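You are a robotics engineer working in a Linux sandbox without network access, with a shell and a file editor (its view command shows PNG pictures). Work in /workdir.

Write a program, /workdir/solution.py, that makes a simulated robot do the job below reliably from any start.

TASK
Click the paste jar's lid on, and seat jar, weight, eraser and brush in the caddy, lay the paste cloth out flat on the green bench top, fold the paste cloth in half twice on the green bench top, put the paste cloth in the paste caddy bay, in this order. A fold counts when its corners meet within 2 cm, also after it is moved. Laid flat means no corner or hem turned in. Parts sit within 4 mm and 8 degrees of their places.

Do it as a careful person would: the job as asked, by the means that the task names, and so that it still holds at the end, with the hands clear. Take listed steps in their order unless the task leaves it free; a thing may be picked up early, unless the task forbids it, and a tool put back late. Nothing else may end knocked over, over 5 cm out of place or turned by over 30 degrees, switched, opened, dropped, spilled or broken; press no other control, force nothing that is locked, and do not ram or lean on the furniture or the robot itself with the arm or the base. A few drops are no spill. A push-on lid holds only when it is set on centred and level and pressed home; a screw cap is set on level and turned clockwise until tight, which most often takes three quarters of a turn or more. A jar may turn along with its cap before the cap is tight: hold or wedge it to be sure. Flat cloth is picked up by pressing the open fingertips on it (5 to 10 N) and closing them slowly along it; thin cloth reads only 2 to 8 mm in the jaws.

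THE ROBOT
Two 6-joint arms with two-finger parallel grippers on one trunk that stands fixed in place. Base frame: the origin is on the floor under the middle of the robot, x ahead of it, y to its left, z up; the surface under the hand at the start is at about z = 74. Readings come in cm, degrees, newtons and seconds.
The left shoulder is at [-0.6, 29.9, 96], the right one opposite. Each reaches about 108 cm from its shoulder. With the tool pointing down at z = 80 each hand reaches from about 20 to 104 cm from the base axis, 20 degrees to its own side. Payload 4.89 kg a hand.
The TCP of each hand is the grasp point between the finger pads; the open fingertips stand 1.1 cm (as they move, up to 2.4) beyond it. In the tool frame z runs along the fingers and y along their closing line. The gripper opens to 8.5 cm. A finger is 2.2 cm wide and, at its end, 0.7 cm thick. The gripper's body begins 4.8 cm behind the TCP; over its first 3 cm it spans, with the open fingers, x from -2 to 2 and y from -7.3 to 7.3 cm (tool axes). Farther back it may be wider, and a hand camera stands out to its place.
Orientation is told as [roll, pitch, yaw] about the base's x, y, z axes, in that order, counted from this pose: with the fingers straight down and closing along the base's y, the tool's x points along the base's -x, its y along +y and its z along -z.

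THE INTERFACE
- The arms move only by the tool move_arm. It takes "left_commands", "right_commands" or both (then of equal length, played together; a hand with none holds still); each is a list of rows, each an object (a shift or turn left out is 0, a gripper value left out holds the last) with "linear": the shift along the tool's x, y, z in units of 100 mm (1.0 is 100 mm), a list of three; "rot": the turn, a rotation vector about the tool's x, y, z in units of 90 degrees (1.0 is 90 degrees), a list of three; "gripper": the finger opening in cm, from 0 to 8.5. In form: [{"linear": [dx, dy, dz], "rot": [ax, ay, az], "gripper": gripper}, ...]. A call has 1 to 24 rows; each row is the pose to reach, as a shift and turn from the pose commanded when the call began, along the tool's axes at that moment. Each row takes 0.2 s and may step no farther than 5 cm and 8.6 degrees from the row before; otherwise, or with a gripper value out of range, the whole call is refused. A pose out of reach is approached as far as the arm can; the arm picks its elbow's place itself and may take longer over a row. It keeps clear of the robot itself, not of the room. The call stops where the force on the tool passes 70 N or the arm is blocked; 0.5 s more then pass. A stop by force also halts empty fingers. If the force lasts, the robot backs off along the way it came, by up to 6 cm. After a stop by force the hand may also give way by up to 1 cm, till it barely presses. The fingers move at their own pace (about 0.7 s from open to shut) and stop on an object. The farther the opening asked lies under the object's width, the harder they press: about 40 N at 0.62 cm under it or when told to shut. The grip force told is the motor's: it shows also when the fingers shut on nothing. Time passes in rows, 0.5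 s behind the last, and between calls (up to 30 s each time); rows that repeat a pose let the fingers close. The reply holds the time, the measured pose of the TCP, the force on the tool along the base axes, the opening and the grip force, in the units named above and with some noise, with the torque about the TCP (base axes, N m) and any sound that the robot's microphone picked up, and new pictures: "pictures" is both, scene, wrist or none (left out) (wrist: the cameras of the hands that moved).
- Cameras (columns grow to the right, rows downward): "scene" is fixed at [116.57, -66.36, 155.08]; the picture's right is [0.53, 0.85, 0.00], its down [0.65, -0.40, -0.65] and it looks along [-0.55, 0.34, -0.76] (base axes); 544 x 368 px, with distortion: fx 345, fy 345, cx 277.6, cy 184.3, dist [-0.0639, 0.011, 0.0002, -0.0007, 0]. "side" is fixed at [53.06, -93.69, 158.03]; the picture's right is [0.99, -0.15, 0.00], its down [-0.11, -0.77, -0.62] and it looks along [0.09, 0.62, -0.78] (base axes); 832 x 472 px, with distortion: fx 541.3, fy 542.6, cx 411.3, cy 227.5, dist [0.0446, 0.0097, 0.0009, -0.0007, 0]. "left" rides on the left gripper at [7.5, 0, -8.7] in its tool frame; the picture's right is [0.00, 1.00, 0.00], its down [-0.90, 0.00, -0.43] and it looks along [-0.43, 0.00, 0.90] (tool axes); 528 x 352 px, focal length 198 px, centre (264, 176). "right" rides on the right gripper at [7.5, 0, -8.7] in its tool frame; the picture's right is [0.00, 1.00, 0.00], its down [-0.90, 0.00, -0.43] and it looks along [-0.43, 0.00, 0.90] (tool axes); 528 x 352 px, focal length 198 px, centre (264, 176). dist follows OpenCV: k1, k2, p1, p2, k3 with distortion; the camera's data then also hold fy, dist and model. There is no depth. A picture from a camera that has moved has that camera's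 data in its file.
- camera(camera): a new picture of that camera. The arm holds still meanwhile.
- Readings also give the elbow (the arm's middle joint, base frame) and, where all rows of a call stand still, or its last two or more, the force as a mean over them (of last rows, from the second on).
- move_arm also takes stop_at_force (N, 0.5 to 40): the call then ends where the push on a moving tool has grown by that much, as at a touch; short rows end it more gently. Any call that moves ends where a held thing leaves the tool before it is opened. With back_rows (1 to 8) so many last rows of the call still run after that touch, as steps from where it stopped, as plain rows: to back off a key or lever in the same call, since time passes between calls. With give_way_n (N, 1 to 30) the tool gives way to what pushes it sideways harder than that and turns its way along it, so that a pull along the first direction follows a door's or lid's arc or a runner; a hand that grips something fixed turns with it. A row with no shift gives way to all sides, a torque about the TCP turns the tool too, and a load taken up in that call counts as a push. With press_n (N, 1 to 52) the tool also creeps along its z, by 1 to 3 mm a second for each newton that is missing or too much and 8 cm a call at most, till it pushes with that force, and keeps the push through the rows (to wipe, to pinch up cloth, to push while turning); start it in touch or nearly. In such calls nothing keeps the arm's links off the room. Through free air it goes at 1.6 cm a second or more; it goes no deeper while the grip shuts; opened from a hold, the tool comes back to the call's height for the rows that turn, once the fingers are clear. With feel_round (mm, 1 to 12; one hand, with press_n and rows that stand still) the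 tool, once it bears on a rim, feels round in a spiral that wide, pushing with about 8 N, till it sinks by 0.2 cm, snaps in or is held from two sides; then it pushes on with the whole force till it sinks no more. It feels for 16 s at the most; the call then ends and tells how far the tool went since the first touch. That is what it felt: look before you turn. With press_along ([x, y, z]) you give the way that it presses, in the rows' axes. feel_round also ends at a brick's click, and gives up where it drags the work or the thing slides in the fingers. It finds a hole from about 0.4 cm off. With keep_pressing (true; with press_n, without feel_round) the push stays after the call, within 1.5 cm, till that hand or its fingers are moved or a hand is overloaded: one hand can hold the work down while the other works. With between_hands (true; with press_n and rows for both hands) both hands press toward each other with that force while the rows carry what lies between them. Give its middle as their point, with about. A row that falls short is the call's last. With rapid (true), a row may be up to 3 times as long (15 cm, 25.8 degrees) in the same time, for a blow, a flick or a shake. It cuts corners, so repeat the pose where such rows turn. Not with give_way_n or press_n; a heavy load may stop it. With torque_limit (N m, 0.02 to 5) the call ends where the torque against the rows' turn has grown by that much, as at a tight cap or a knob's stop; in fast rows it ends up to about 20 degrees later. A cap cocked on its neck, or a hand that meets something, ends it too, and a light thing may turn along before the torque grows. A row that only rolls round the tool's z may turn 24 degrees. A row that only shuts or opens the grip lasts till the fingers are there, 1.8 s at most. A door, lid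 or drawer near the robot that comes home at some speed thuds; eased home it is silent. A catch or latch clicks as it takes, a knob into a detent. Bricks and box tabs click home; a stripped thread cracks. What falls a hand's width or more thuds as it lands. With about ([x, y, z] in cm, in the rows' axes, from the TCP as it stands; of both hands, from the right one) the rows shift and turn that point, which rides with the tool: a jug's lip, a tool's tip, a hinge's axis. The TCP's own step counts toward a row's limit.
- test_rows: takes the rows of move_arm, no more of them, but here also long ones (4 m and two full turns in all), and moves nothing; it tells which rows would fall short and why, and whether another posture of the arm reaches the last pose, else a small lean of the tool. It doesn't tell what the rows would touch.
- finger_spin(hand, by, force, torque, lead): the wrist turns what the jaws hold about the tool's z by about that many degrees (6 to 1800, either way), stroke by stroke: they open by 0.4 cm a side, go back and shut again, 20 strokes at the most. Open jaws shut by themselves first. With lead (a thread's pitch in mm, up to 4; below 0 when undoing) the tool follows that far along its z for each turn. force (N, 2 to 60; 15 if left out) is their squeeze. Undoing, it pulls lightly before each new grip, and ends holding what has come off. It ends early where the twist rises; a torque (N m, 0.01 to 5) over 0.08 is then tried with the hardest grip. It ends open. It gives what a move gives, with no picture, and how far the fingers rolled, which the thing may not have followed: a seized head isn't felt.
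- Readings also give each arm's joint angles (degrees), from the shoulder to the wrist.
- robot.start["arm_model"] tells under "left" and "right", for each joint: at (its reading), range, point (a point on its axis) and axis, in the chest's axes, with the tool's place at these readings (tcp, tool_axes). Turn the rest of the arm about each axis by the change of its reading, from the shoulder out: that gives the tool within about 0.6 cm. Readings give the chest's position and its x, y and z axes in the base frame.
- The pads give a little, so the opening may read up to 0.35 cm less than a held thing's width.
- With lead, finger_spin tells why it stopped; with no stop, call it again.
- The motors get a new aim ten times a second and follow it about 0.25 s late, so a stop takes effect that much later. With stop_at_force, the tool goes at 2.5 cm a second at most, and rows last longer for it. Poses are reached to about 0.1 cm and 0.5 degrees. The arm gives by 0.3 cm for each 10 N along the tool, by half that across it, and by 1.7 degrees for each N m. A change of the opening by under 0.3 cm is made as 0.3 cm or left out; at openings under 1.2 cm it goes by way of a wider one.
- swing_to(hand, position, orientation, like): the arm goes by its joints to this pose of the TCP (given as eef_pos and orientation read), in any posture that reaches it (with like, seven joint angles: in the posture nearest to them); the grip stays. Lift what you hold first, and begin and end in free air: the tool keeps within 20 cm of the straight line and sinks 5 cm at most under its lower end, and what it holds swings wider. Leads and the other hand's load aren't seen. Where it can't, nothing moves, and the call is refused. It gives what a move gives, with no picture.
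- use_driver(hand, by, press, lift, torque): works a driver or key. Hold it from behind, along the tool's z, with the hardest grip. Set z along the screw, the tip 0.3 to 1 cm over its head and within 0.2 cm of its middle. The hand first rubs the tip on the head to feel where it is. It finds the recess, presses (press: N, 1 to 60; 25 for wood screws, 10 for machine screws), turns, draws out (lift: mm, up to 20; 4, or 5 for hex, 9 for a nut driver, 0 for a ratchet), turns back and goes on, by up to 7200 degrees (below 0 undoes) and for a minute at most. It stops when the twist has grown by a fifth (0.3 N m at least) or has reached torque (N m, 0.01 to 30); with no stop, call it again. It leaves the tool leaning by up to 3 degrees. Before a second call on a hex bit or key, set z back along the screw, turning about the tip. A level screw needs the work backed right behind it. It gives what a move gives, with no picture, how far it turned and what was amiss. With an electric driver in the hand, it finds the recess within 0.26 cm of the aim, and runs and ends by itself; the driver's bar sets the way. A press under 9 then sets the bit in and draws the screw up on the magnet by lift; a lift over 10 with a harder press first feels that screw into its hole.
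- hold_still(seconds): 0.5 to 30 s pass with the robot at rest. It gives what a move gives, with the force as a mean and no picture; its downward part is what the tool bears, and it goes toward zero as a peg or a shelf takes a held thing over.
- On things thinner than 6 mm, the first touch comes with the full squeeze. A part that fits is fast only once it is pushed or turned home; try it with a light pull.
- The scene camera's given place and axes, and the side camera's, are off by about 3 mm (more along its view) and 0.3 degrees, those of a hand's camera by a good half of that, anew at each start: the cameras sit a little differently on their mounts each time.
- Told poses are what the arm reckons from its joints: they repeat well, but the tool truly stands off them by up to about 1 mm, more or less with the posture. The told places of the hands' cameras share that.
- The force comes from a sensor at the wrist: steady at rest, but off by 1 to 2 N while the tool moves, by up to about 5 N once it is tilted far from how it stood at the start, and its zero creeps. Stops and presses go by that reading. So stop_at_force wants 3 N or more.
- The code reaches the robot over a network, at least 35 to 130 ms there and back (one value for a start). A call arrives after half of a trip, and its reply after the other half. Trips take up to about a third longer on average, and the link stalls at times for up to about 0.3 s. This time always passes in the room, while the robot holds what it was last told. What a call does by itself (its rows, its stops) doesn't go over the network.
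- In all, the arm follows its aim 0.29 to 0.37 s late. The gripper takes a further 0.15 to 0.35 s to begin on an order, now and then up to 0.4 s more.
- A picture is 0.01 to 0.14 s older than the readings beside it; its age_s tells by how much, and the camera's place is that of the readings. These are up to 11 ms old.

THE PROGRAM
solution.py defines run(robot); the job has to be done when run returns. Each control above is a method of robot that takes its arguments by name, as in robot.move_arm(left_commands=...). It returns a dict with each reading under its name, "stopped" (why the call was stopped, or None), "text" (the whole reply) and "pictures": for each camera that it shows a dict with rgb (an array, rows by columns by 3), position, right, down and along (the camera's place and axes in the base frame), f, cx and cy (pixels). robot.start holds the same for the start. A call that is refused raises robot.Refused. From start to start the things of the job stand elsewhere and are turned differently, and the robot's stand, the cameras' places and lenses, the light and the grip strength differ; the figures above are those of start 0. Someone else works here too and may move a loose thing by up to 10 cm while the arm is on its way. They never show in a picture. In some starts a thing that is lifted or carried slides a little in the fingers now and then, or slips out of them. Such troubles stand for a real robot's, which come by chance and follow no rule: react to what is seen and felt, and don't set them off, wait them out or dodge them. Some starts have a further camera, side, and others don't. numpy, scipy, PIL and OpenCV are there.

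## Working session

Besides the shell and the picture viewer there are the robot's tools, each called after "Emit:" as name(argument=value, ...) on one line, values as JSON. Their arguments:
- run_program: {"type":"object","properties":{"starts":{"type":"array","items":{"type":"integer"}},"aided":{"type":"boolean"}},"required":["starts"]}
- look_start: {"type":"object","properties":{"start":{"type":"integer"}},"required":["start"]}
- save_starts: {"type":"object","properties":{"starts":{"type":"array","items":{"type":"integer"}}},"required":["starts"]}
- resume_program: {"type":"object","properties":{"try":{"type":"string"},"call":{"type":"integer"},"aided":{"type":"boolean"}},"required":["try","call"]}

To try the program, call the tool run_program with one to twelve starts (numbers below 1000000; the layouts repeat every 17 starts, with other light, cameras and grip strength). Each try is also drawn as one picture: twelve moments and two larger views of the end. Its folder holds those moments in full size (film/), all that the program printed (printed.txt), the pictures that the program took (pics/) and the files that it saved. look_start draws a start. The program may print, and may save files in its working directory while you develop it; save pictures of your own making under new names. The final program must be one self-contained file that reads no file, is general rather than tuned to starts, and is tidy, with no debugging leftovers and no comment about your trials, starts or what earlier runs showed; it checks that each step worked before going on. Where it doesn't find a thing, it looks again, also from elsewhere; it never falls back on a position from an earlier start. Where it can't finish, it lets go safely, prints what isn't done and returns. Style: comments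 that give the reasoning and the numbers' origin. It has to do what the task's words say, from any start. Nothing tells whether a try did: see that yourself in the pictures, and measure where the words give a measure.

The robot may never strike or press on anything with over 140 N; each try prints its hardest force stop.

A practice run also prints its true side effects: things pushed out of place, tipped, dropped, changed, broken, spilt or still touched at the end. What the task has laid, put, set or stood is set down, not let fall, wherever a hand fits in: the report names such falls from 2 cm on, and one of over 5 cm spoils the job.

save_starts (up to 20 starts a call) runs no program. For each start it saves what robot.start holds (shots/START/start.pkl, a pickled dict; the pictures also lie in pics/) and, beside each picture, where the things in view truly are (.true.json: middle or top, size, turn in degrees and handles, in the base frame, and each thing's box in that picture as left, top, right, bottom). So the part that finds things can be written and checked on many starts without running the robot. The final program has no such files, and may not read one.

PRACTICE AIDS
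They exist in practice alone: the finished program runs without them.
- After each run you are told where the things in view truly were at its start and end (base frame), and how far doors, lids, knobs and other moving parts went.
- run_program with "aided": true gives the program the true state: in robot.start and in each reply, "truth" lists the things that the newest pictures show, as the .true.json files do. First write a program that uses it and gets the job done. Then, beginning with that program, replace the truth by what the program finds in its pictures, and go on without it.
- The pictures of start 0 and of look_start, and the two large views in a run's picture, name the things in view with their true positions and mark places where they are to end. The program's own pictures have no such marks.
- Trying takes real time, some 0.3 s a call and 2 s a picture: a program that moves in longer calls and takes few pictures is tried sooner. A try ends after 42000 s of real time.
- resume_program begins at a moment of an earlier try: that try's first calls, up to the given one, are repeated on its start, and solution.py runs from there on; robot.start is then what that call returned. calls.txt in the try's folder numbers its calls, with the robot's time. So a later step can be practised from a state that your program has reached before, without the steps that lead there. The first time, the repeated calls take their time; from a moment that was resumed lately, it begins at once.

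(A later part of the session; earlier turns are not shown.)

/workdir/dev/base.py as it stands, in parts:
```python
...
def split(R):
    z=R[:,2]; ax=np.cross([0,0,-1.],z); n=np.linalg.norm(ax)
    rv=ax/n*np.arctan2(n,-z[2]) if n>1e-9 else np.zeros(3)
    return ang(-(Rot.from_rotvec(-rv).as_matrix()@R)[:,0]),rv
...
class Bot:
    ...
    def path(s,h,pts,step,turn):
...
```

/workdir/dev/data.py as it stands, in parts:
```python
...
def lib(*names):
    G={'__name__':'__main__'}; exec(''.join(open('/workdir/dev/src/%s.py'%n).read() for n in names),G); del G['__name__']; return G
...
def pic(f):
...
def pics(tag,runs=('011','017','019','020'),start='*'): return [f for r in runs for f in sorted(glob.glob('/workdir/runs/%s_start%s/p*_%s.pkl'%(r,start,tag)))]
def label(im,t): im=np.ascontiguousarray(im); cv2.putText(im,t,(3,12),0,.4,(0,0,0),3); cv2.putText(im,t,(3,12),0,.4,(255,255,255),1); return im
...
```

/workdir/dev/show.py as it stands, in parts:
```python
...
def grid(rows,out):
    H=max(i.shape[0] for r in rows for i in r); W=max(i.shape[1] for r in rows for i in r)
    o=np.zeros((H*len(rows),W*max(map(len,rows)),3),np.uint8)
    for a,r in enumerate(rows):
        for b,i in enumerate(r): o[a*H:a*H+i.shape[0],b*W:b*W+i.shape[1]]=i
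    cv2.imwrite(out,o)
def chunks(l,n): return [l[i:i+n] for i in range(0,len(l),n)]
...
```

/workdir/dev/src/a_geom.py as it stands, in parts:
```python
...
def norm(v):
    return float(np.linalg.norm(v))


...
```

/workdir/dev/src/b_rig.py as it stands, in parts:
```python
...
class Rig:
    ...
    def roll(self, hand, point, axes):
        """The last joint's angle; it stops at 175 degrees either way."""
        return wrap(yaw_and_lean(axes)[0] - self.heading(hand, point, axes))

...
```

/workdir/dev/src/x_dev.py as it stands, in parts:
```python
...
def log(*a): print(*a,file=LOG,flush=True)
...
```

```bash
cd /workdir; cat dev/data.py dev/t_cloth.py dev/brief.py dev/dry.py; ls runs; nproc; free -g
```

```text
"""pictures with truth in the bench frame (dev only)"""
import sys,glob,pickle,os,numpy as np,cv2
sys.path.insert(0,'/workdir/dev')
from show import grid,chunks
def lib(*names):
    G={'__name__':'__main__'}; exec(''.join(open('/workdir/dev/src/%s.py'%n).read() for n in names),G); del G['__name__']; return G
NAMES={'lid':'jar lid','jar':'paste jar','weight':'brass weight','eraser':'eraser','brush':'paste brush','bay':'paste caddy bay','tray':'drip tray'}
def pic(f):
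    p=pickle.load(open(f,'rb')); T=p['truth']; t=T['green bench top']; a=t['yaw']+90; c,s=np.cos(np.radians(a)),np.sin(np.radians(a)); R=np.array([[c,-s,0],[s,c,0],[0,0,1]])
    o=np.array([*t['top'][:2],0])-R@[40,-49.1,0]
    if '/011_' in f: p['position']=p['position']+[32,0,0]; p['corners']=p['corners']+[32,0,0]
    elif 'frame' in p:
        o2,a2=p['frame']; c,s=np.cos(np.radians(a2)),np.sin(np.radians(a2)); R2=np.array([[c,-s,0],[s,c,0],[0,0,1]])
        p['position']=(o2+R2@p['position']-o)@R
        for k in('right','down','along'): p[k]=(R2@p[k])@R
        if 'corners' in p: p['corners']=(o2+p['corners']@R2.T-o)@R
    else:
        p['position']=p['position']+[1,0,0]; p['corners']=p['corners']+[1,0,0]
    p['T']={k:((np.array(T[n].get('centre',T[n].get('top')))-o)@R,T[n]['yaw']-a+90) for k,n in NAMES.items() if n in T}
    p['name']=f.split('runs/')[1].replace('_start','/').replace('.pkl',''); return p
def pics(tag,runs=('011','017','019','020'),start='*'): return [f for r in runs for f in sorted(glob.glob('/workdir/runs/%s_start%s/p*_%s.pkl'%(r,start,tag)))]
def label(im,t): im=np.ascontiguousarray(im); cv2.putText(im,t,(3,12),0,.4,(0,0,0),3); cv2.putText(im,t,(3,12),0,.4,(255,255,255),1); return im
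def overlay(G,p,shape,pose,size=(500,400),z=2.5,rows=195,text=''):
    i=cv2.resize(p['rgb'][:,:,::-1],None,fx=z,fy=z,interpolation=cv2.INTER_CUBIC); U=G['project'](p,G['placed'](G['Edges'](p,rows=rows).visible(shape,pose)[0],pose))*z
    for u in U: cv2.circle(i,tuple((u-.5).round().astype(int).tolist()),0 if z<2 else 1,(255,0,0) if len(shape)>200 else (0,0,0),-1)
    lo=np.clip((U.min(0)+U.max(0))/2-np.array(size)/2,0,np.array(i.shape[1::-1])-size).astype(int) if len(U) else (0,0); return label(i[lo[1]:lo[1]+size[1],lo[0]:lo[0]+size[0]],p.get('name','')+' '+text)
import sys,time; sys.path.insert(0,'dev')
from data import *
G=lib('a_geom','c_view','c_fit','d_things'); globals().update(G); np.set_printoptions(legacy='1.25',suppress=True)
def draw(p,half=21,k=1.0,z=74.3,extra=''):
    c=p['corners'].mean(0); pl=Plan(p,(max(c[0]-half,-6),c[1]-half),(max(c[0]-half,-6)+2*half,c[1]+half),z); m=cloth_mask(pl); im=np.uint8(pl.rgb.clip(0,255))[...,::-1].copy()
    im[m^ndimage.binary_erosion(m)]=(200,0,0); px=lambda q:tuple(((q[:2]-pl.low)*5)[::-1].astype(int).tolist())
    for q in p['corners']: cv2.circle(im,px(on_level(p,project(p,q),z)),2,(0,0,255),-1)
    if m.any():
        for c in corners_of(pl.outline(m))[:4]:
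            if c[0]<1.1: cv2.line(im,px(c[1]),px(c[1]+4*unit(c[2])),(0,0,0),1)
    return label(cv2.resize(im[::-1,::-1],None,fx=k,fy=k,interpolation=cv2.INTER_AREA),p['name']+extra)
if __name__=='__main__':
    F=[f for t in sys.argv[2].split(',') for f in pics(t,sys.argv[1].split(','))]
    grid(chunks([draw(pic(f)) for f in F[:48]],8),'dev/m1.png')
"""one line per start: the course of the cloth phase"""
import sys,glob,re
for d in sorted(glob.glob('/workdir/runs/%s_start*'%sys.argv[1]),key=lambda d:int(d.split('start')[1])):
    out=[]; n=int(d.split('start')[1])
    for l in open(d+'/log.txt'):
        w=l.split()
        if not w: continue
        if w[0]=='LAID': out.append('%s/%s'%(w[2][1:] if w[2][0]=='0' else w[2],w[4]))
        elif w[0]=='pinch': out.append('D' if float(w[-1])>.1 else 'd')
        elif w[0]=='out': out.append('o' if w[1]=='True' else 'i')
        elif w[0]=='far': out.append('RELAY')
        elif w[0] in('half','bite'): out.append(w[0][0])
        elif w[0]=='FOLD1': out.append('F1')
        elif w[0] in('FOLD2','OVER','BAY'): out.append('%s=%s'%(w[0],l.split('|')[1].split()[0] if '|' in l else ''))
        elif w[0] in('TROUBLE','ABORT','STOP'): out.append('<%s>'%' '.join(w[1:])[:48])
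        elif w[0]=='OFF': out.append('<OFF>')
        elif w[0]=='Traceback': out.append('CRASH')
        elif w[0]=='END': out.append('t=%s real=%s'%(w[1],w[-1]))
    print(n,'L%d'%(n%17),*out)
"""runs the whole program on a kinematic stand-in with stubbed vision: only to catch Python errors and reach faults"""
import os,sys,copy; sys.path.insert(0,'/workdir/dev')
import numpy as np,u,kin
from scipy.spatial.transform import Rotation as Rot
D=np.diag([-1.,1,-1])
class Fake:
    class Refused(Exception): pass
    def __init__(s,n):
        s.start=u.start(n); T=u.truth(n); s.start['truth']=list(T.values()); s.o=dict(s.start); s.hook=None; s.shut=.15; s.o['stopped']=None; s.o['text']=''
    def move_arm(s,**k):
        H=[h for h in('left','right') if k.get(h+'_commands')]; P={h:(np.array(s.o[h+'_eef_pos']),Rot.from_euler('xyz',s.o[h+'_orientation'],degrees=True).as_matrix()@D) for h in H}
        n=len(k[H[0]+'_commands']); assert n<=24
        for h in H:
            L=np.array([[0,0,0]]+[r.get('linear',[0,0,0]) for r in k[h+'_commands']])*10; Rr=Rot.from_rotvec(np.array([[0,0,0]]+[r.get('rot',[0,0,0]) for r in k[h+'_commands']])*np.pi/2)
            assert np.linalg.norm(np.diff(L,axis=0),axis=1).max()<5 and np.degrees((Rr[1:]*Rr[:-1].inv()).magnitude()).max()<8.6,'row too long'
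        for i in range(n):
            for h in H:
                p,R=P[h]; r=k[h+'_commands'][i]
                s.o[h+'_eef_pos']=p+R@np.array(r.get('linear',[0,0,0]))*10
                s.o[h+'_orientation']=Rot.from_matrix(R@Rot.from_rotvec(np.array(r.get('rot',[0,0,0]))*np.pi/2).as_matrix()@D).as_euler('xyz',degrees=True)
                if 'gripper' in r: s.o[h+'_grip_width']=r['gripper'] or s.shut
            for h in H: s.hook(h)
        s.o['time']+=.2*n+.5; s.o['text']='heard: snap' if k.get('press_n',0)>40 else ''
        return dict(s.o)
    def test_rows(s,**k): assert all(len(v)<=24 for v in k.values()); return {'text':'ok'}
    def camera(s,camera):
        o=dict(s.o); p=dict(s.start['pictures'][camera])
        if camera in('left','right'):
            R=Rot.from_euler('xyz',o[camera+'_orientation'],degrees=True).as_matrix()@D
            p.update(position=o[camera+'_eef_pos']+R@[7.5,0,-8.7],right=R@[0,1,0],down=R@[-.903,0,-.43],along=R@[-.43,0,.903])
        o['pictures']={camera:p}; return o
for n in [int(a) for a in sys.argv[1:]] or (0,4,7,9,1,10,11):
    os.makedirs('/tmp/x_start%d'%n,exist_ok=True); os.chdir('/tmp/x_start%d'%n); G={}; exec(open('/workdir/solution.py').read(),G)
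    r=Fake(n); W={}; B=[]; init=G['Dev'].__init__
    def i2(s,robot): init(s,robot); B.append(s)
    G['Dev'].__init__=i2; G['pickle']=type('P',(),{'dump':staticmethod(lambda *a:None)})
    def hook(h):
        b=B[0]; b.last.update(r.o); p,R=b.pose(h); K={q:kin.links(b.shoulder(q),q,*b.pose(q)) for q in('left','right')}; k=K[h]
        link=(k['W']-k['W2'])/10; roll=np.degrees(np.arctan2(link@R[:,1],-link@R[:,0])); g=kin.gaps(K['left'],K['right'])[0]
        for name,v,bad in(('span',k['L'],k['L']>80.8),('short',-k['L'],k['L']<16),('roll',abs(roll),abs(roll)>170),('gap',-g[0],g[0]<12),('wall',k['W1'][1],k['W1'][1]>17)):
            if bad and v>W.get((b.tag,h,name),[-999])[0]: W[b.tag,h,name]=(round(v,1),p.round().tolist(),g[1:] if name=='gap' else '')
    r.hook=hook
    def find(s,part,near=None):
        w=B[0].where(part.name); w=np.array([12,-20,74,0.]) if w is None else w.copy(); w[2]=74; w[3]=w[3] if part.turns else 0; return .8,w
    S=G['Sight']; S.find=find; S.shows=lambda *a:True
    fit=G['fit']; G['fit']=lambda shot,shape,pose,*a,**k:fit(shot,shape,pose,*a,**k) if shot.get('dist') is not None else (np.array([TR[0],-35,74,0]) if shape is G['TRAY'] else np.array(pose),.7)
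    G['brush_slip']=lambda shot,sp:sp(np.arange(3.)).sum()*0; TR=[32.]; G['calibrate']=lambda shots,shape,pose:(pose,.8,np.zeros(6)); fe=G['front_edge']; G['front_edge']=lambda shots,*a:fe(shots,*a) if len(shots)==1 else (0,0)
    PW=G['PartsWork']; take=PW.take
    def take2(s,hold,pose): r.shut=hold.width; take(s,hold,pose); r.shut=.15
    PW.take=take2
    CW=G['ClothWork']; st=CW.shift_tray
    def st2(s,x,c): st(s,x,c); TR[0]=x
    CW.shift_tray=st2
    def rect(x0,x1,y,w,a=0):
        C=G['turned']([[0,-w/2],[x1-x0,-w/2],[x1-x0,w/2],[0,w/2]],a)+[x0,y]; return np.concatenate([np.linspace(p,q,100) for p,q in zip(C,np.roll(C,-1,0))])
    O=[lambda y:rect(25,39,-35,15),lambda y:rect(25,39,-35,15),lambda y:rect(-1,22,y,23,40),lambda y:rect(2,24,y,23),lambda y:rect(-1.8,20,y,23),lambda y:rect(-1,24,y,25),lambda y:rect(3,28,y,25),lambda y:rect(-1.8,22.7,y,25),lambda y:rect(4,16.5,y,25),lambda y:rect(1.43,13.9,y,25,-15),lambda y:rect(2.5,15,y+6,12.5,-15),lambda y:rect(3,15.5,y+6,12.5,15),lambda y:rect(-.2,12.3,y+6,12.5,15)]
    ol=CW.outline; T0=G['Trouble']
    def outline(s,around,distance=36,height=0,in_tray=False):
        s.rig.park('left'); s.rig.look('right',G['at'](around,74),distance,G['tool'](0)); return O.pop(0)(s.y)
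    CW.outline=outline; lc=CW.lower_corner
    def lc2(s,h): lc(s,h); return np.array([4.5,s.y+(12.5 if h=='left' else -12.5)]),0
    CW.lower_corner=lc2; G['cloth_mask']=lambda p,*a:(abs(p.x-32)<6)&(abs(p.y)<6)
    G['run'](r); b=B[0]; print(n,b.shoulder('left')[:2].round(),b.shoulder('right')[:2].round(),'time',round(r.o['time']),'calls',b.ncall,'pics',b.n)
    L=open('log.txt').read(); print('  ',*[l for l in L.split('\n') if l[:4] in('TROU','ABOR','stat','far ','bite')],sep=' | ')
    if 'Traceback' in L: print(L[L.index('Traceback'):])
    for k,v in W.items(): print('  ',*k,*v)
002_start0
003_start0
003_start12
003_start4
003_start8
004_start106
004_start123
004_start140
004_start157
004_start174
004_start191
004_start21
004_start38
004_start4
004_start55
004_start72
004_start89
005_start191
006_start106
006_start123
006_start140
006_start157
006_start174
006_start191
006_start21
006_start38
006_start4
006_start55
006_start72
006_start89
007_start106
007_start123
007_start140
007_start174
007_start21
007_start4
007_start55
007_start72
007_start89
008_start0
008_start1
008_start10
008_start11
008_start12
008_start13
008_start19
008_start2
008_start3
008_start4
008_start5
008_start8
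009_start123
009_start140
009_start174
009_start21
009_start4
009_start55
009_start72
009_start89
010_start1
010_start10
010_start11
010_start18
010_start19
010_start2
010_start20
010_start27
010_start28
010_start3
011_start0
011_start1
011_start10
011_start11
011_start12
011_start13
011_start2
011_start3
011_start4
011_start5
011_start8
011_start9
012_start11
013_start11
014_start11
015_start11
016_start11
017_start0
017_start1
017_start10
017_start11
017_start12
017_start13
017_start2
017_start3
017_start4
017_start5
017_start8
017_start9
018_start0
018_start11
019_start0
019_start1
019_start10
019_start11
019_start12
019_start13
019_start2
019_start3
019_start4
019_start5
019_start8
019_start9
020_start0
020_start1
020_start10
020_start11
020_start12
020_start13
020_start2
020_start3
020_start4
020_start5
020_start8
020_start9
021_start11
021_start14
021_start15
021_start16
021_start6
021_start7
022_start204
022_start205
022_start208
022_start209
022_start210
022_start211
022_start213
022_start214
022_start215
022_start216
022_start218
022_start220
2
               total        used        free      shared  buff/cache   available
Mem:               3           0           3           0           0           3
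Swap:              0           0           0
```

```bash
cd /workdir; python3 dev/brief.py 022; python3 dev/t_cloth.py 022 bay
```

```text
204 L0 <OFF> .26/8.9 D .98/3.8 .92/4.0 o b RELAY .87/2.1 1.02/0.6 1.05/0.4 1.05/0.1 o i o b h F1 o b FOLD2=5.5 <the second fold is out of true> .28/10.0 D .30/12.1 D .31/11.1 D .54/6.9 D .69/11.9 .74/10.1 D .73/3.9 .71/4.6 o i o b RELAY .86/2.5 .99/1.8 1.05/0.1 1.05/0.2 o b h h h F1 CRASH CRASH t=750.1 real=3578
205 L1 <OFF> .35/8.9 D .78/4.3 .80/3.9 o b RELAY .87/2.3 1.00/1.2 1.07/0.1 1.05/0.4 o b h F1 o b FOLD2=1.9 i o OVER=1.8 b BAY=1.5 t=468.9 real=1878
208 L4 <OFF> .39/8.4 D .94/5.3 .90/3.9 .90/4.0 o b RELAY .86/2.4 .99/1.0 1.05/0.4 1.01/1.7 o b RELAY .86/2.4 .97/1.4 1.05/0.2 1.01/1.4 o b RELAY .86/2.3 .98/1.1 1.05/0.1 1.01/1.4 o b RELAY .86/2.4 .99/0.8 1.05/0.3 .99/1.2 o b RELAY .86/2.3 .97/1.0 1.05/0.4 .98/0.9 o b h F1 o b CRASH CRASH t=753.4 real=2885
209 L5 <OFF> <OFF> .36/9.2 D .84/6.2 .89/2.9 .90/2.9 o b RELAY .86/2.3 1.00/0.6 1.05/0.3 1.05/0.2 o b h F1 o b FOLD2=2.8 i o OVER=2.8 b BAY=3.0 t=484.7 real=1951
210 L6 <OFF> .51/8.1 D .87/2.7 .83/4.9 o b RELAY .86/2.2 .98/1.2 1.05/0.1 1.05/0.3 o b h F1 o b FOLD2=1.6 i o OVER=1.6 b BAY=1.9 <the cloth does not lie folded in the bay> .29/9.1 <a move was refused (row 14 steps farther than a > .28/9.3 D .37/11.3 D .52/8.0 D .37/12.1 D .39/10.6 D .27/12.4 D .26/11.1 D .37/10.4 D .54/9.7 D CRASH CRASH t=755.4 real=4248
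211 L7 <OFF> <the brush is not held by its middle> .50/11.2 D .91/2.2 .89/3.3 o <OFF> <the right hand could not get where it was needed> .95/3.9 .92/3.5 o b RELAY .85/2.3 .92/1.6 1.04/0.2 .98/2.3 o <OFF> <the right hand could not get where it was needed> 1.02/0.3 1.01/1.3 1.00/1.8 o <OFF> <the right hand could not get where it was needed> 1.05/0.1 .93/1.5 o b RELAY .86/2.3 1.00/0.9 .92/1.6 .89/2.0 o b RELAY .85/2.3 .95/2.9 .99/1.9 .95/2.0 o b RELAY .86/2.4 1.00/1.0 .94/1.6 .92/1.9 CRASH CRASH t=750.3 real=2731
213 L9 <OFF> .37/9.1 D .48/10.8 D .45/13.6 D .73/6.1 .76/6.3 o b RELAY .85/2.4 .99/0.6 .99/0.9 .95/1.4 o b RELAY .86/2.4 .95/1.7 .99/1.6 .94/1.8 o b RELAY .86/2.3 .97/1.7 .97/1.7 .93/1.5 o b RELAY .87/2.4 1.01/0.5 .93/1.5 .92/1.5 o b RELAY .86/2.2 .99/1.1 .93/1.8 .93/1.7 o b RELAY .86/2.4 .97/1.1 .94/1.6 .92/1.5 o b RELAY CRASH CRASH t=751.0 real=3118
214 L10 .38/8.2 D .87/4.8 .87/4.5 o b RELAY .85/2.4 .94/1.6 1.06/0.2 1.05/0.0 o b h F1 o b FOLD2=1.2 i o OVER=1.2 b BAY=0.7 <the cloth does not lie folded in the bay> .31/9.0 D .33/12.0 D .52/7.4 D .45/7.9 D .51/7.9 D .34/8.8 D .52/7.6 D .46/7.6 d .45/7.5 D CRASH t=752.5 real=3751
215 L11 <OFF> <the weight was missed> .21/10.2 D .43/7.6 D .58/10.7 D .87/6.9 .87/3.8 .91/5.6 o i i i i i <the cloth does not slide as it should> .62/11.3 D .48/12.0 D .38/9.3 D .64/7.6 D .33/8.4 D .45/10.1 D .39/11.8 D .40/7.6 D .59/7.0 D .41/8.6 D .39/9.6 D .41/11.3 D CRASH t=755.1 real=4187
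216 L12 .32/9.0 D .61/14.7 D .58/11.4 D .77/3.7 .67/6.5 o i o b RELAY .76/2.9 .90/2.2 .92/1.7 o i o b RELAY .73/3.7 .81/3.1 .89/2.2 1.05/0.2 1.07/-0.1 o b h F1 o b FOLD2=1.0 i o OVER=1.3 b BAY=1.4 <the cloth does not lie folded in the bay> .29/10.1 D .23/12.3 D .54/8.1 D .54/6.7 D CRASH CRASH t=752.5 real=3686
218 L14 <OFF> .39/10.6 D .47/15.4 D .42/12.6 D .52/8.7 D .98/2.9 .94/3.4 o b RELAY .85/3.4 1.00/1.8 1.04/1.6 1.03/1.7 o b RELAY .87/2.3 1.01/1.1 1.06/0.8 1.04/1.0 o b h h h h h F1 o b FOLD2=1.1 i o OVER=1.1 b BAY=1.4 <the cloth does not lie folded in the bay> .29/8.7 D .36/10.0 D .52/8.3 D .50/8.1 D CRASH CRASH t=754.7 real=3872
220 L16 <OFF> .48/8.0 D .79/3.7 .74/5.4 o b RELAY .76/2.7 .88/1.8 .84/3.8 o b RELAY .88/2.2 .98/1.0 1.07/0.0 .99/1.0 o b RELAY .88/2.2 1.00/0.8 1.07/0.1 1.01/0.7 o b h F1 o b FOLD2=1.5 i o OVER=1.9 b BAY=1.9 <the cloth does not lie folded in the bay> .29/8.8 D .59/6.3 D .41/10.1 D .57/7.8 D .54/7.9 <a move was refused (row 19 steps farther than a > .54/7.3 CRASH CRASH t=753.2 real=3486
```

View /workdir/dev/m1.png

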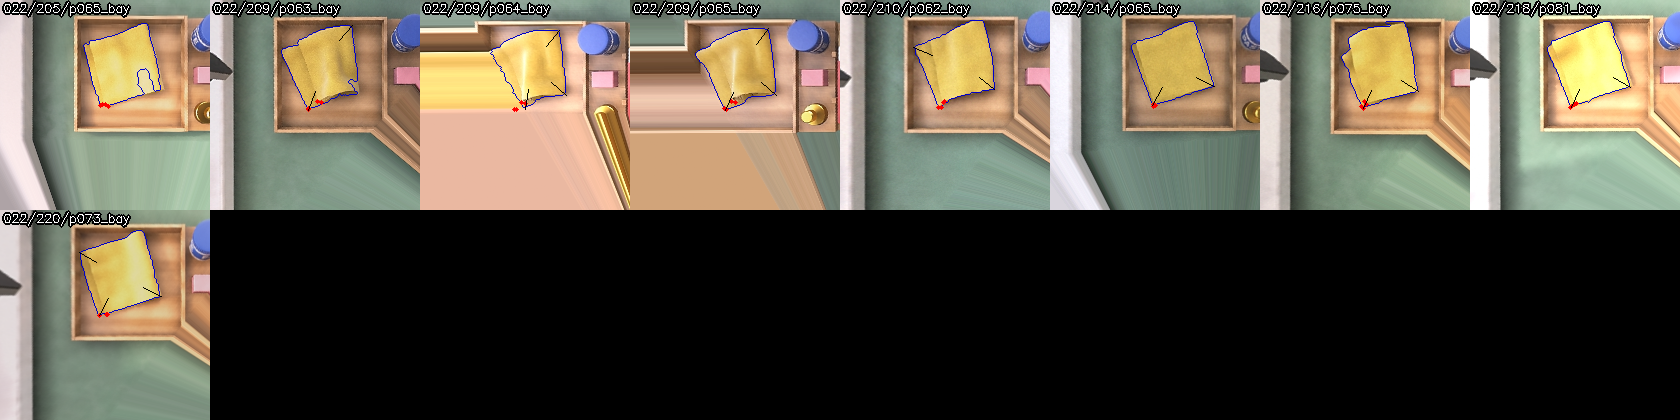

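```bash
cd /workdir; for s in 204 205 209 210 214 216 218 220; do echo "== $s"; grep -A9 -m1 "^FOLD1" runs/022_start$s/log.txt | grep -v "strip\|NOTE" | cut -c1-230; grep -m1 "^BAY" runs/022_start$s/log.txt | cut -c1-200; done
```

```text
== 204
FOLD1 [13.  26.2] | [[4.1 -22.3 0.3] [4.0 -22.1 0.1] [3.9 -47.3 0.1] [4.3 -47.7 0.2]] 0.52 1.0
out True [[4.8, -10.5], [-1.3, -31.5]] | [[4.7 -10.8 0.3] [4.7 -10.6 0.1] [-1.8 -35.1 -0.4] [-1.6 -35.4 -0.2]] 0.52 1.0
bite [('l', -15.98153749942226, [-1.0, 0.0, 6.0], 0.25)]
arcend | [[5.8 -9.0 0.3] [5.7 -8.9 0.1] [4.7 -9.9 4.6] [7.2 -6.5 2.1]] 0.25 4.6
== 205
FOLD1 [13.4 26. ] | [[5.4 -47.6 0.1] [2.7 -72.6 0.2] [2.7 -72.4 0.3] [4.8 -47.3 0.3]] 0.52 1.1
out True [[4.8, -49.3], [-2.0, -73.9]] | [[5.4 -49.8 0.1] [-1.7 -74.1 -0.0] [-1.6 -73.9 0.2] [4.9 -49.4 0.3]] 0.52 1.1
bite [('r', -15.283131204047649, [1.0, -2.0, 1.0], 0.24)]
arcend | [[6.9 -47.7 0.1] [6.4 -48.1 2.4] [6.0 -48.7 2.5] [6.5 -47.1 0.3]] 0.27 2.8
FOLD2 [13.3 13.8] | 1.9 [  6.1 -47.7] [[0.8 0.0 0.1] [-0.2 -0.0 0.8] [-1.0 -0.5 0.4] [0.4 0.5 0.3]] 0.27
out False [[1.2, -47.4], [4.7, -59.0]] | [[2.3 -46.4 0.1] [1.6 -47.1 0.4] [1.3 -47.9 0.4] [1.7 -46.2 0.3]] 0.27 2.2
out True [[-1.8, -46.6], [1.3, -58.4]] | [[-0.7 -45.7 0.1] [-1.4 -46.5 0.5] [-1.7 -47.2 0.4] [-1.3 -45.6 0.3]] 0.27 2.2
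OVER [ -1.8 -46.6] | 1.8 [ -1.3 -46.2] [[0.6 0.5 0.1] [-0.1 -0.2 0.5] [-0.4 -0.9 0.4] [-0.0 0.7 0.3]] 0.27
bite [('l', 0, [0.0, 2.0, 2.0], 0.44)]
BAY [13.4 13.7] | 1.5 [26.3  4.8] [[0.1 0.4 0.9] [0.2 -0.2 1.3] [-0.3 -0.8 1.2] [-0.1 0.7 1.1]] 0.27
BAY [13.4 13.7] | 1.5 [26.3  4.8] [[0.1 0.4 0.9] [0.2 -0.2 1.3] [-0.3 -0.8 1.2] [-0.1 0.7 1.1]] 0.27
== 209
FOLD1 [13.1 26. ] | [[4.5 -23.2 0.1] [4.7 -48.5 0.1] [4.7 -48.4 0.3] [4.4 -23.3 0.6]] 0.52 1.3
out True [[4.8, -10.9], [-1.9, -34.9]] | [[5.1 -11.3 0.1] [-1.9 -35.6 -0.2] [-1.8 -35.5 0.1] [5.1 -11.3 0.5]] 0.52 1.3
bite [('l', -15.516744071141602, [1.0, 2.0, 3.0], 0.24)]
arcend | [[7.5 -7.2 0.1] [6.3 -9.3 2.7] [6.0 -9.8 2.7] [7.5 -7.2 0.5]] 0.28 3.6
BAY [14.1 14.6] | 3.0 [26.4  3.5] [[-0.8 1.1 0.9] [0.8 -0.8 1.8] [0.6 -1.5 1.6] [-0.6 1.2 1.1]] 0.27
== 210
FOLD1 [13.1 26. ] | [[3.5 -47.8 0.3] [3.7 -22.3 0.3] [3.7 -22.4 0.1] [3.2 -47.9 0.1]] 0.51 1.1
out True [[5.1, -18.5], [-1.9, -43.3]] | [[-1.4 -43.4 0.2] [5.2 -18.7 0.3] [5.1 -18.7 0.1] [-1.8 -43.3 0.0]] 0.52 1.1
bite [('l', -15.619383623377999, [3.0, 1.0, 2.0], 0.24)]
arcend | [[6.2 -18.0 2.4] [7.2 -16.3 0.3] [7.1 -16.4 0.1] [6.3 -17.4 2.6]] 0.27 3.6
FOLD2 [13.3 13.8] | 1.6 [  6.7 -16.9] [[-0.5 -0.7 0.4] [0.5 0.6 0.3] [0.4 0.5 0.1] [-0.5 -0.4 0.6]] 0.28
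out False [[1.3, -15.7], [5.3, -28.6]] | [[2.0 -17.2 0.4] [1.6 -15.6 0.3] [1.7 -15.8 0.1] [1.7 -17.2 0.6]] 0.27 3.2
out True [[-1.8, -15.3], [1.4, -28.3]] | [[-1.2 -16.8 0.4] [-1.5 -15.3 0.2] [-1.5 -15.4 0.0] [-1.5 -16.8 0.6]] 0.27 3.2
OVER [ -1.8 -15.3] | 1.6 [ -1.4 -16.1] [[0.2 -0.7 0.4] [-0.1 0.8 0.2] [-0.1 0.7 0.0] [-0.1 -0.7 0.6]] 0.27
BAY [14.1 14.4] | 1.9 [26.6  4.1] [[0.6 -0.6 2.2] [-0.4 0.7 1.6] [-0.6 0.4 1.0] [0.4 -0.5 2.3]] 0.27
== 214
FOLD1 [13.3 26.2] | [[4.9 -48.4 0.1] [2.5 -73.5 0.2] [2.8 -73.5 0.4] [4.4 -48.3 0.2]] 0.51 1.1
out True [[4.9, -49.2], [-2.0, -73.7]] | [[5.5 -49.5 0.1] [-2.0 -73.7 -0.1] [-1.7 -73.8 0.1] [5.0 -49.3 0.2]] 0.52 1.1
bite [('r', -15.645967667119265, [2.0, 1.0, 6.0], 0.24)]
arcend | [[6.5 -47.9 0.1] [6.2 -48.0 2.7] [5.9 -48.5 2.6] [6.1 -47.6 0.2]] 0.27 3.3
FOLD2 [13.2 13.6] | 1.2 [  6.  -47.8] [[0.6 -0.2 0.1] [-0.1 0.1 0.4] [-0.6 -0.2 0.4] [0.2 0.2 0.2]] 0.27
out False [[1.1, -47.2], [4.8, -59.8]] | [[2.2 -47.0 0.1] [1.4 -47.3 0.4] [1.3 -47.7 0.4] [1.6 -47.0 0.3]] 0.27 2.0
out True [[-1.9, -46.8], [1.5, -59.4]] | [[-0.8 -46.6 0.1] [-1.5 -46.9 0.4] [-1.7 -47.3 0.4] [-1.3 -46.6 0.2]] 0.27 1.9
OVER [ -1.9 -46.8] | 1.2 [ -1.3 -46.9] [[0.5 0.3 0.1] [-0.2 -0.1 0.4] [-0.4 -0.5 0.4] [0.0 0.3 0.2]] 0.27
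bite [('l', 0, [2.0, 2.0, 5.0], 0.43)]
BAY [13.3 13.6] | 0.7 [26.2  5. ] [[0.0 0.2 0.9] [0.2 -0.0 1.4] [-0.1 -0.4 1.3] [-0.2 0.2 1.0]] 0.27
BAY [13.3 13.6] | 0.7 [26.2  5. ] [[0.0 0.2 0.9] [0.2 -0.0 1.4] [-0.1 -0.4 1.3] [-0.2 0.2 1.0]] 0.27
== 216
FOLD1 [13.  26.2] | [[3.7 -22.3 0.1] [3.8 -47.7 0.1] [4.0 -47.6 0.3] [4.0 -22.3 0.4]] 0.51 1.1
out True [[4.7, -10.9], [-2.0, -35.3]] | [[5.0 -10.8 0.1] [-1.8 -35.3 -0.1] [-1.5 -35.3 0.2] [5.3 -10.9 0.3]] 0.52 1.1
bite [('l', -15.374255254279419, [-0.0, 1.0, 3.0], 0.3)]
arcend | [[6.4 -8.9 0.1] [6.0 -9.9 2.6] [5.7 -10.5 2.5] [6.7 -9.0 0.3]] 0.27 3.2
BAY [13.9 14.7] | 1.4 [26.6  5.1] [[-0.7 0.2 0.9] [0.2 -0.5 1.3] [0.7 -0.1 1.2] [-0.2 0.4 1.1]] 0.26
== 218
FOLD1 [13.1 26.6] | [[3.3 -24.0 1.3] [3.4 -24.0 0.8] [3.2 -49.3 0.1] [3.7 -49.4 0.2]] 0.52 1.3
out True [[4.8, -11.6], [-1.7, -34.6]] | [[5.5 -11.2 1.2] [5.4 -11.3 0.8] [-1.9 -35.6 -0.3] [-1.5 -35.9 0.1]] 0.52 1.3
bite [('l', -15.900639273124241, [1.0, -2.0, 2.0], 0.27)]
arcend | [[7.1 -9.2 1.2] [7.1 -9.3 0.8] [6.6 -10.0 3.2] [6.8 -10.1 2.0]] 0.27 3.2
BAY [13.6 13.8] | 1.4 [26.2  4.7] [[-0.1 0.4 1.5] [-0.4 0.5 1.4] [0.3 -0.6 1.7] [0.2 -0.3 1.5]] 0.27
== 220
FOLD1 [13.2 26.2] | [[3.4 -21.9 0.1] [3.0 -47.4 0.1] [3.0 -47.6 0.4] [3.4 -22.0 0.3]] 0.53 0.9
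out True [[5.0, -18.5], [-2.0, -43.3]] | [[5.3 -18.7 0.1] [-1.6 -43.3 0.1] [-1.7 -43.5 0.3] [5.3 -18.8 0.3]] 0.52 0.9
bite [('l', -15.686387409718265, [-0.0, -1.0, -3.0], 0.24)]
arcend | [[6.8 -16.3 0.1] [6.5 -17.7 2.7] [6.1 -17.9 2.7] [6.8 -16.3 0.3]] 0.27 3.4
FOLD2 [13.3 13.9] | 1.5 [  6.3 -16.8] [[0.4 0.6 0.1] [-0.3 -0.6 0.6] [-0.6 -0.5 0.4] [0.5 0.5 0.3]] 0.28
out False [[1.8, -16.9], [4.8, -28.7]] | [[2.3 -15.6 0.1] [2.0 -17.5 0.6] [2.0 -17.2 0.4] [2.4 -15.6 0.3]] 0.27 2.0
out True [[-1.9, -16.6], [1.5, -28.3]] | [[-1.3 -15.3 0.1] [-1.7 -17.0 0.6] [-1.7 -16.7 0.4] [-1.2 -15.3 0.2]] 0.28 1.9
OVER [ -1.9 -16.6] | 1.9 [ -1.4 -16.1] [[0.1 0.8 0.1] [-0.2 -1.0 0.6] [-0.2 -0.7 0.4] [0.3 0.8 0.2]] 0.28
BAY [13.7 13.7] | 1.9 [26.1  5.5] [[-0.2 0.8 0.9] [0.2 -1.0 1.4] [0.0 -0.7 1.2] [-0.0 0.8 1.1]] 0.27
```

```bash
cd /workdir; cat > dev/t_raw.py <<'E'
import sys; sys.path.insert(0,'dev')
from data import *
G=lib('a_geom','c_view')
F=[f for t in sys.argv[2].split(',') for f in pics(t,sys.argv[1].split(','),sys.argv[3] if len(sys.argv)>3 else '*')]
k=float(os.environ.get('K',1)); n=int(os.environ.get('N',3))
def d(f):
    p=pic(f); im=p['rgb'][...,::-1].copy()
    for i,u in enumerate(G['project'](p,p['corners'])): cv2.circle(im,tuple(int(v) for v in u.clip(-999,999)),2,[(0,0,255),(255,0,0),(0,0,0),(255,0,255)][i],-1)
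    return label(cv2.resize(im,None,fx=k,fy=k,interpolation=cv2.INTER_AREA),p['name'])
grid(chunks([d(f) for f in F[:int(os.environ.get('M',12))]],n),'dev/m1.png')
E
python3 dev/t_raw.py 022 arcend
```

```text
(no output)
```

View /workdir/dev/m1.png

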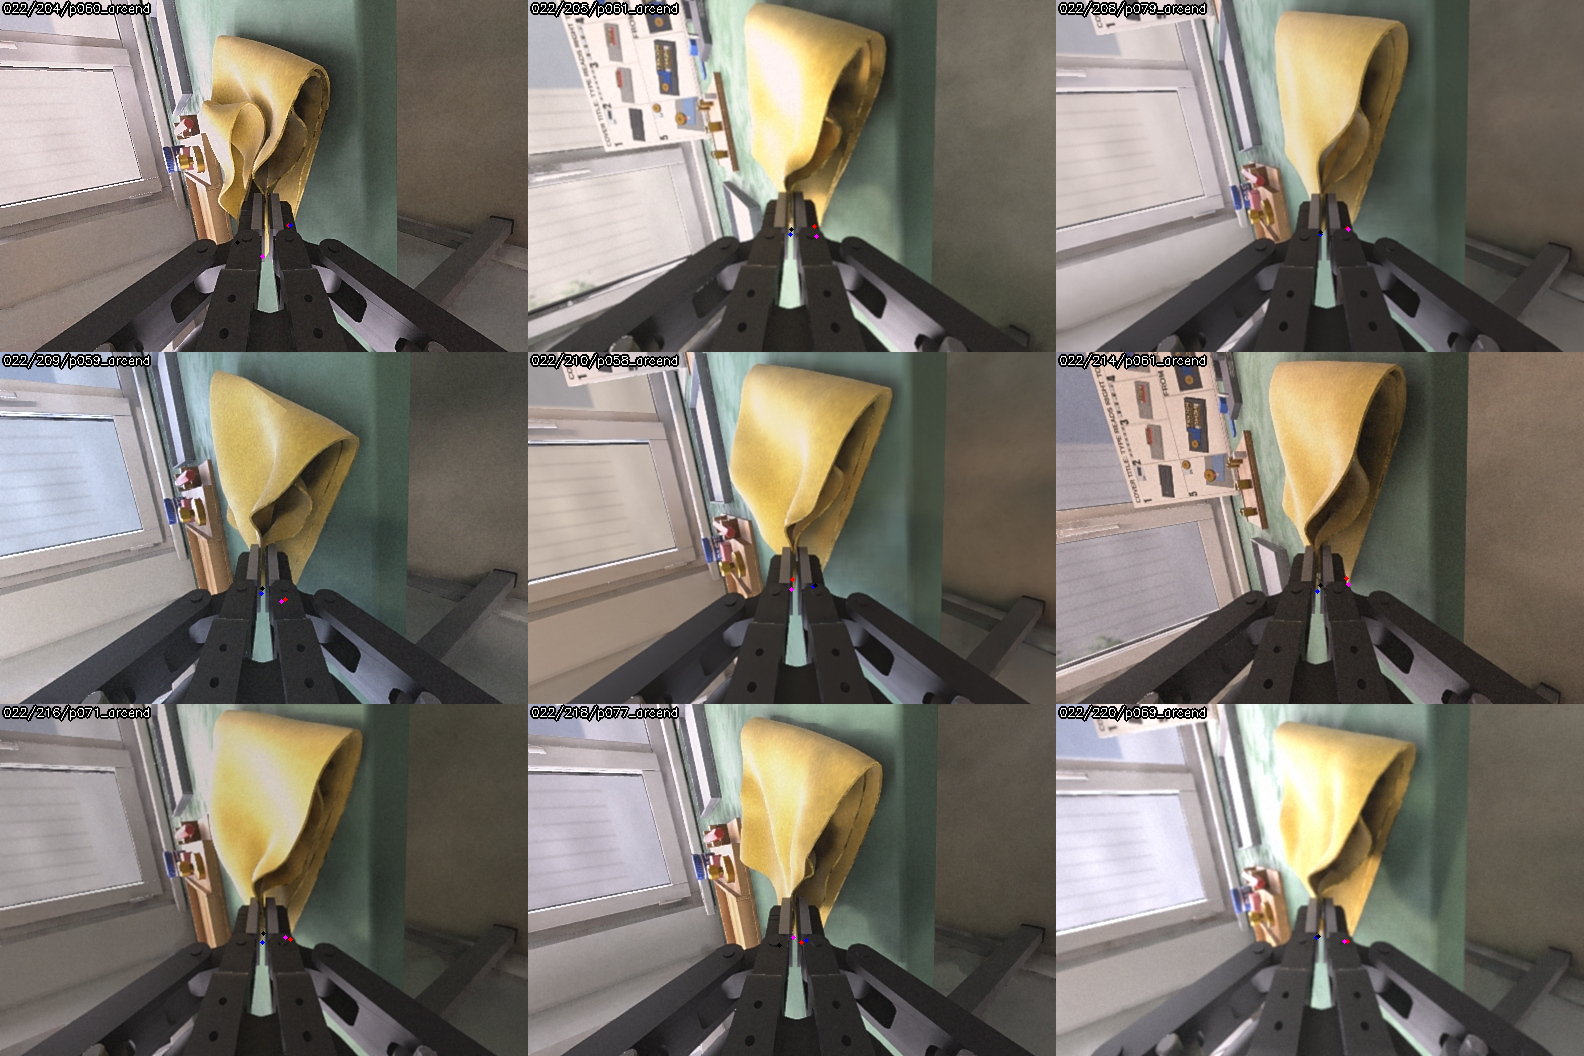

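```bash
cd /workdir; cat > dev/t_drag.py <<'E'
import sys,glob,re,numpy as np
np.set_printoptions(legacy='1.25',suppress=True,linewidth=200)
def C(l):
    s=l.split('|')[1]; s=s[s.index('[['):s.index(']]')+2]; return np.array([float(v) for v in re.findall(r'-?\d+\.?\d*',s)]).reshape(4,3)
for d in sorted(glob.glob('/workdir/runs/%s_start*'%sys.argv[1])):
    L=open(d+'/log.txt').read().split('\n'); prev=None; last=None
    for i,l in enumerate(L):
        if l.startswith('LAID') and '|' in l: before=l
        if l.startswith('pinch') and i+2<len(L) and 'hang' in L[i+1]:
            nxt=[m for m in L[i+2:i+5] if m.startswith('LAID')]
            if not nxt or '|' not in L[i+1]: continue
            pl=np.array([float(v) for v in re.findall(r'-?\d+\.?\d*',l[:l.index(']')])]); c=C(before); h=C(L[i+1]); k=np.argmax(h[:,2]); dist=np.linalg.norm(c[:,:2]-pl,axis=1)
            top=h[k]; r=np.roll(h,-k,0)
            print(d[-3:],l.split(']')[1].split()[2][0],'a0',before.split()[2],'k',k,'same' if k==last else '    ','d%.1f'%dist[k],'n%.1f'%np.sort(dist)[1],'w',l.split()[-1],'z',r[:,2].round(),'sides',(r[[1,3],:2]-top[:2]).round().ravel(),'->',nxt[0].split()[2],nxt[0].split()[-2])
            last=k
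E
python3 dev/t_drag.py 022; ls -l --time-style=full-iso runs/022_start205/*.pkl | awk '{print $7,$9}' | sed -n '1p;20p;35p;45p;65p'
```

```text
204 r a0 0.26 k 1      d4.0 n4.7 w 0.25 z [33. 17.  6. 16.] sides [-6. -5. -2.  4.] -> 0.98 0.94
204 r a0 0.28 k 2      d9.2 n9.8 w 0.4 z [30. 29. 29. 25.] sides [ 0. -1. -2. -6.] -> 0.30 0.28
204 r a0 0.30 k 0      d1.5 n3.4 w 0.53 z [37. 20. 34. 35.] sides [10.  3.  0.  2.] -> 0.31 0.27
204 r a0 0.31 k 1      d1.8 n14.4 w 0.25 z [30. 14. 11. 24.] sides [ 1.  1. -0. -5.] -> 0.54 0.51
204 r a0 0.54 k 2      d5.7 n5.7 w 0.37 z [36. 35. 18. 15.] sides [-2. -4. -2. -9.] -> 0.69 0.65
204 r a0 0.74 k 1      d3.4 n14.3 w 0.28 z [35. 18.  7. 20.] sides [ -1.   3. -10.  -1.] -> 0.73 0.68
205 l a0 0.35 k 1      d4.2 n7.1 w 0.28 z [33. 17.  8. 20.] sides [-6. -7. -2. -0.] -> 0.78 0.74
208 r a0 0.39 k 1      d4.2 n5.0 w 0.28 z [34. 19.  6. 14.] sides [-4. -2.  7.  5.] -> 0.94 0.91
209 r a0 0.36 k 1      d4.2 n4.5 w 0.29 z [33. 18.  6. 14.] sides [-5. -8. -2.  2.] -> 0.84 0.81
210 r a0 0.51 k 3      d4.1 n13.0 w 0.32 z [34. 18.  7. 17.] sides [  2. -10.  -1.   2.] -> 0.87 0.84
210 r a0 0.28 k 3 same d9.5 n9.5 w 0.36 z [35. 34. 23. 23.] sides [ 3.  0.  0. -4.] -> 0.37 0.34
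210 r a0 0.37 k 2      d11.4 n11.5 w 0.32 z [29. 14. 13. 26.] sides [  3. -10.   2.  -1.] -> 0.52 0.48
210 r a0 0.52 k 0      d3.9 n3.9 w 0.27 z [34. 16.  5. 16.] sides [ 8.  3.  4. -6.] -> 0.37 0.36
210 r a0 0.37 k 3      d3.5 n3.6 w 0.32 z [39. 19. 35. 21.] sides [ -4. -10.  -7.   1.] -> 0.39 0.38
210 r a0 0.39 k 2      d3.8 n6.9 w 0.41 z [34. 20. 27. 22.] sides [ 3. -0.  3. -4.] -> 0.27 0.25
210 r a0 0.27 k 2 same d4.2 n12.1 w 0.44 z [38. 23. 23. 21.] sides [ 0. -9. -4. -3.] -> 0.26 0.24
210 r a0 0.26 k 1      d6.2 n8.3 w 0.68 z [36. 17. 30. 27.] sides [ 6.  9. -6.  4.] -> 0.37 0.34
210 r a0 0.37 k 1 same d3.8 n8.6 w 0.41 z [34. 17.  8. 26.] sides [ 3. 10. -2.  9.] -> 0.54 0.51
211 r a0 0.50 k 3      d2.2 n15.4 w 0.4 z [36. 15.  8. 22.] sides [-2. -8. -5.  1.] -> 0.91 0.84
213 r a0 0.37 k 1      d4.2 n4.2 w 0.23 z [34. 18.  6. 15.] sides [-1. -8.  1.  3.] -> 0.48 0.45
213 r a0 0.48 k 2      d3.6 n3.8 w 0.26 z [36. 18.  7. 15.] sides [-2.  2.  5.  3.] -> 0.45 0.43
213 r a0 0.45 k 3      d3.5 n11.7 w 0.4 z [35. 27. 17. 17.] sides [-4. -3. -5. -6.] -> 0.73 0.68
214 l a0 0.38 k 1      d4.1 n4.7 w 0.32 z [34. 20.  6. 15.] sides [-6.  2. -1.  3.] -> 0.87 0.83
214 l a0 0.31 k 1 same d3.5 n3.6 w 0.43 z [35. 35. 32. 21.] sides [-0. -0. -8.  2.] -> 0.33 0.3
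214 r a0 0.33 k 2      d8.4 n8.2 w 0.88 z [32. 12. 11. 27.] sides [-2. -6. -5. -1.] -> 0.52 0.49
214 l a0 0.52 k 0      d11.1 n11.4 w 0.36 z [30. 14. 14. 30.] sides [-2. -5.  1. -0.] -> 0.45 0.42
214 r a0 0.45 k 1      d3.7 n4.0 w 0.36 z [36. 34. 16. 14.] sides [2. 1. 2. 8.] -> 0.51 0.46
214 r a0 0.51 k 0      d9.1 n12.7 w 0.32 z [33. 16. 12. 28.] sides [-5. -5.  0.  1.] -> 0.34 0.31
214 l a0 0.34 k 2      d9.9 n9.9 w 0.84 z [32. 14. 13. 26.] sides [ 1. -7. -1. -5.] -> 0.52 0.49
214 l a0 0.52 k 0      d10.5 n12.1 w 0.28 z [32. 19. 12. 28.] sides [ 1. -8. -1. -1.] -> 0.46 0.43
215 l a0 0.21 k 1      d5.7 n6.9 w 0.36 z [33. 16. 15. 31.] sides [-1. -2.  1.  4.] -> 0.43 0.38
215 r a0 0.43 k 2      d2.0 n3.7 w 0.29 z [37. 19.  5. 15.] sides [ 6. -7.  1. -1.] -> 0.58 0.55
215 r a0 0.58 k 3      d4.6 n5.8 w 0.25 z [33. 14.  7. 19.] sides [ 7.  2. -2. -2.] -> 0.87 0.82
215 r a0 0.62 k 2      d3.3 n5.1 w 0.4 z [37. 15.  8. 19.] sides [-0. -1. -1.  3.] -> 0.48 0.44
215 r a0 0.48 k 3      d4.5 n4.5 w 0.32 z [34. 26. 12. 20.] sides [-2. -4.  5. 12.] -> 0.38 0.37
215 r a0 0.38 k 1      d4.3 n7.1 w 0.4 z [34. 22. 10. 17.] sides [-2.  2.  4. -6.] -> 0.64 0.63
215 l a0 0.64 k 0      d8.4 n12.9 w 0.44 z [32. 13. 14. 29.] sides [-8. -8. -6.  2.] -> 0.33 0.35
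215 r a0 0.33 k 2      d3.9 n6.6 w 0.32 z [34. 19. 21. 26.] sides [-3.  7. -2. -2.] -> 0.45 0.43
215 l a0 0.45 k 0      d3.7 n15.0 w 0.21 z [34. 15.  6. 17.] sides [-3. -3.  9. -1.] -> 0.39 0.48
215 r a0 0.39 k 2      d8.4 n6.6 w 0.21 z [37. 15. 16. 32.] sides [ 5. -8.  8.  6.] -> 0.40 0.41
215 r a0 0.40 k 3      d8.1 n9.6 w 0.21 z [29. 22.  9. 12.] sides [-2.  5.  2.  1.] -> 0.59 0.54
215 r a0 0.59 k 0      d3.7 n13.6 w 0.29 z [34. 15. 10. 23.] sides [-1. -2.  7.  4.] -> 0.41 0.44
215 r a0 0.41 k 3      d3.9 n7.1 w 0.21 z [33. 17. 27. 25.] sides [ 7.  0. -7. -8.] -> 0.39 0.35
215 r a0 0.39 k 2      d3.4 n6.2 w 0.29 z [34. 17.  6. 16.] sides [ 5. -5. -3.  5.] -> 0.41 0.44
216 r a0 0.32 k 1      d4.1 n4.4 w 0.22 z [34. 18.  8. 18.] sides [-2. -9. -0.  0.] -> 0.61 0.57
216 r a0 0.61 k 0      d3.6 n11.5 w 0.33 z [34. 16.  5. 18.] sides [-2.  4. -4.  1.] -> 0.58 0.56
216 r a0 0.58 k 3      d3.6 n14.7 w 0.3 z [35. 20.  7. 17.] sides [-9. -7. -1.  1.] -> 0.77 0.74
216 r a0 0.29 k 1      d9.8 n9.9 w 0.48 z [36. 34. 32. 31.] sides [-1.  1. -3.  3.] -> 0.23 0.2
216 r a0 0.23 k 0      d8.2 n8.2 w 0.41 z [36. 14. 12. 29.] sides [ 0. -9. -4. -6.] -> 0.54 0.5
216 r a0 0.54 k 1      d2.1 n3.8 w 0.41 z [34. 34. 18. 15.] sides [-1. -1. -1.  4.] -> 0.54 0.51
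218 r a0 0.39 k 1      d4.2 n7.6 w 0.24 z [34. 17.  7. 17.] sides [-4. -4.  0.  2.] -> 0.47 0.45
218 r a0 0.47 k 0      d1.3 n5.7 w 0.24 z [37. 15.  7. 18.] sides [ 3.  1. -1. -3.] -> 0.42 0.4
218 r a0 0.42 k 3      d4.8 n4.8 w 0.27 z [33. 15. 12. 27.] sides [ 3.  5. -4. -6.] -> 0.52 0.47
218 r a0 0.52 k 1      d3.8 n9.3 w 0.27 z [34. 19.  6. 16.] sides [-1. -9. -1.  5.] -> 0.98 0.93
218 r a0 0.29 k 2      d10.4 n10.6 w 0.24 z [31. 27. 25. 24.] sides [-1.  0. -2. -3.] -> 0.36 0.34
218 r a0 0.36 k 1      d9.7 n11.0 w 0.27 z [34. 14. 12. 31.] sides [ 3. -4.  2.  0.] -> 0.52 0.48
218 r a0 0.52 k 3      d10.1 n11.6 w 0.24 z [30. 13. 11. 25.] sides [ 0. -5.  3. -2.] -> 0.50 0.47
220 r a0 0.48 k 1      d4.3 n11.4 w 0.24 z [34. 19.  8. 20.] sides [-8. -6. -0. -1.] -> 0.79 0.74
220 r a0 0.29 k 1 same d2.7 n2.9 w 0.36 z [35. 35. 14. 17.] sides [ 0.  0. -6. -7.] -> 0.59 0.55
220 r a0 0.59 k 3      d7.5 n10.8 w 0.4 z [31. 28. 12. 15.] sides [-1. -2.  6.  2.] -> 0.41 0.38
220 r a0 0.41 k 1      d7.8 n9.1 w 0.65 z [34. 29. 11. 13.] sides [-2.  6.  8.  3.] -> 0.57 0.53
220 r a0 0.57 k 0      d3.9 n7.5 w 0.32 z [34. 20. 22. 33.] sides [-7.  3. -4.  3.] -> 0.54 0.49
02:40:23.187891636 runs/022_start205/p001_v.pkl
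02:44:04.916165737 runs/022_start205/p020_seek_jar.pkl
02:47:37.961942678 runs/022_start205/p035_caddy_eraser.pkl
02:50:04.878758142 runs/022_start205/p045_tray.pkl
03:11:30.015807799 runs/022_start205/p065_bay.pkl
```

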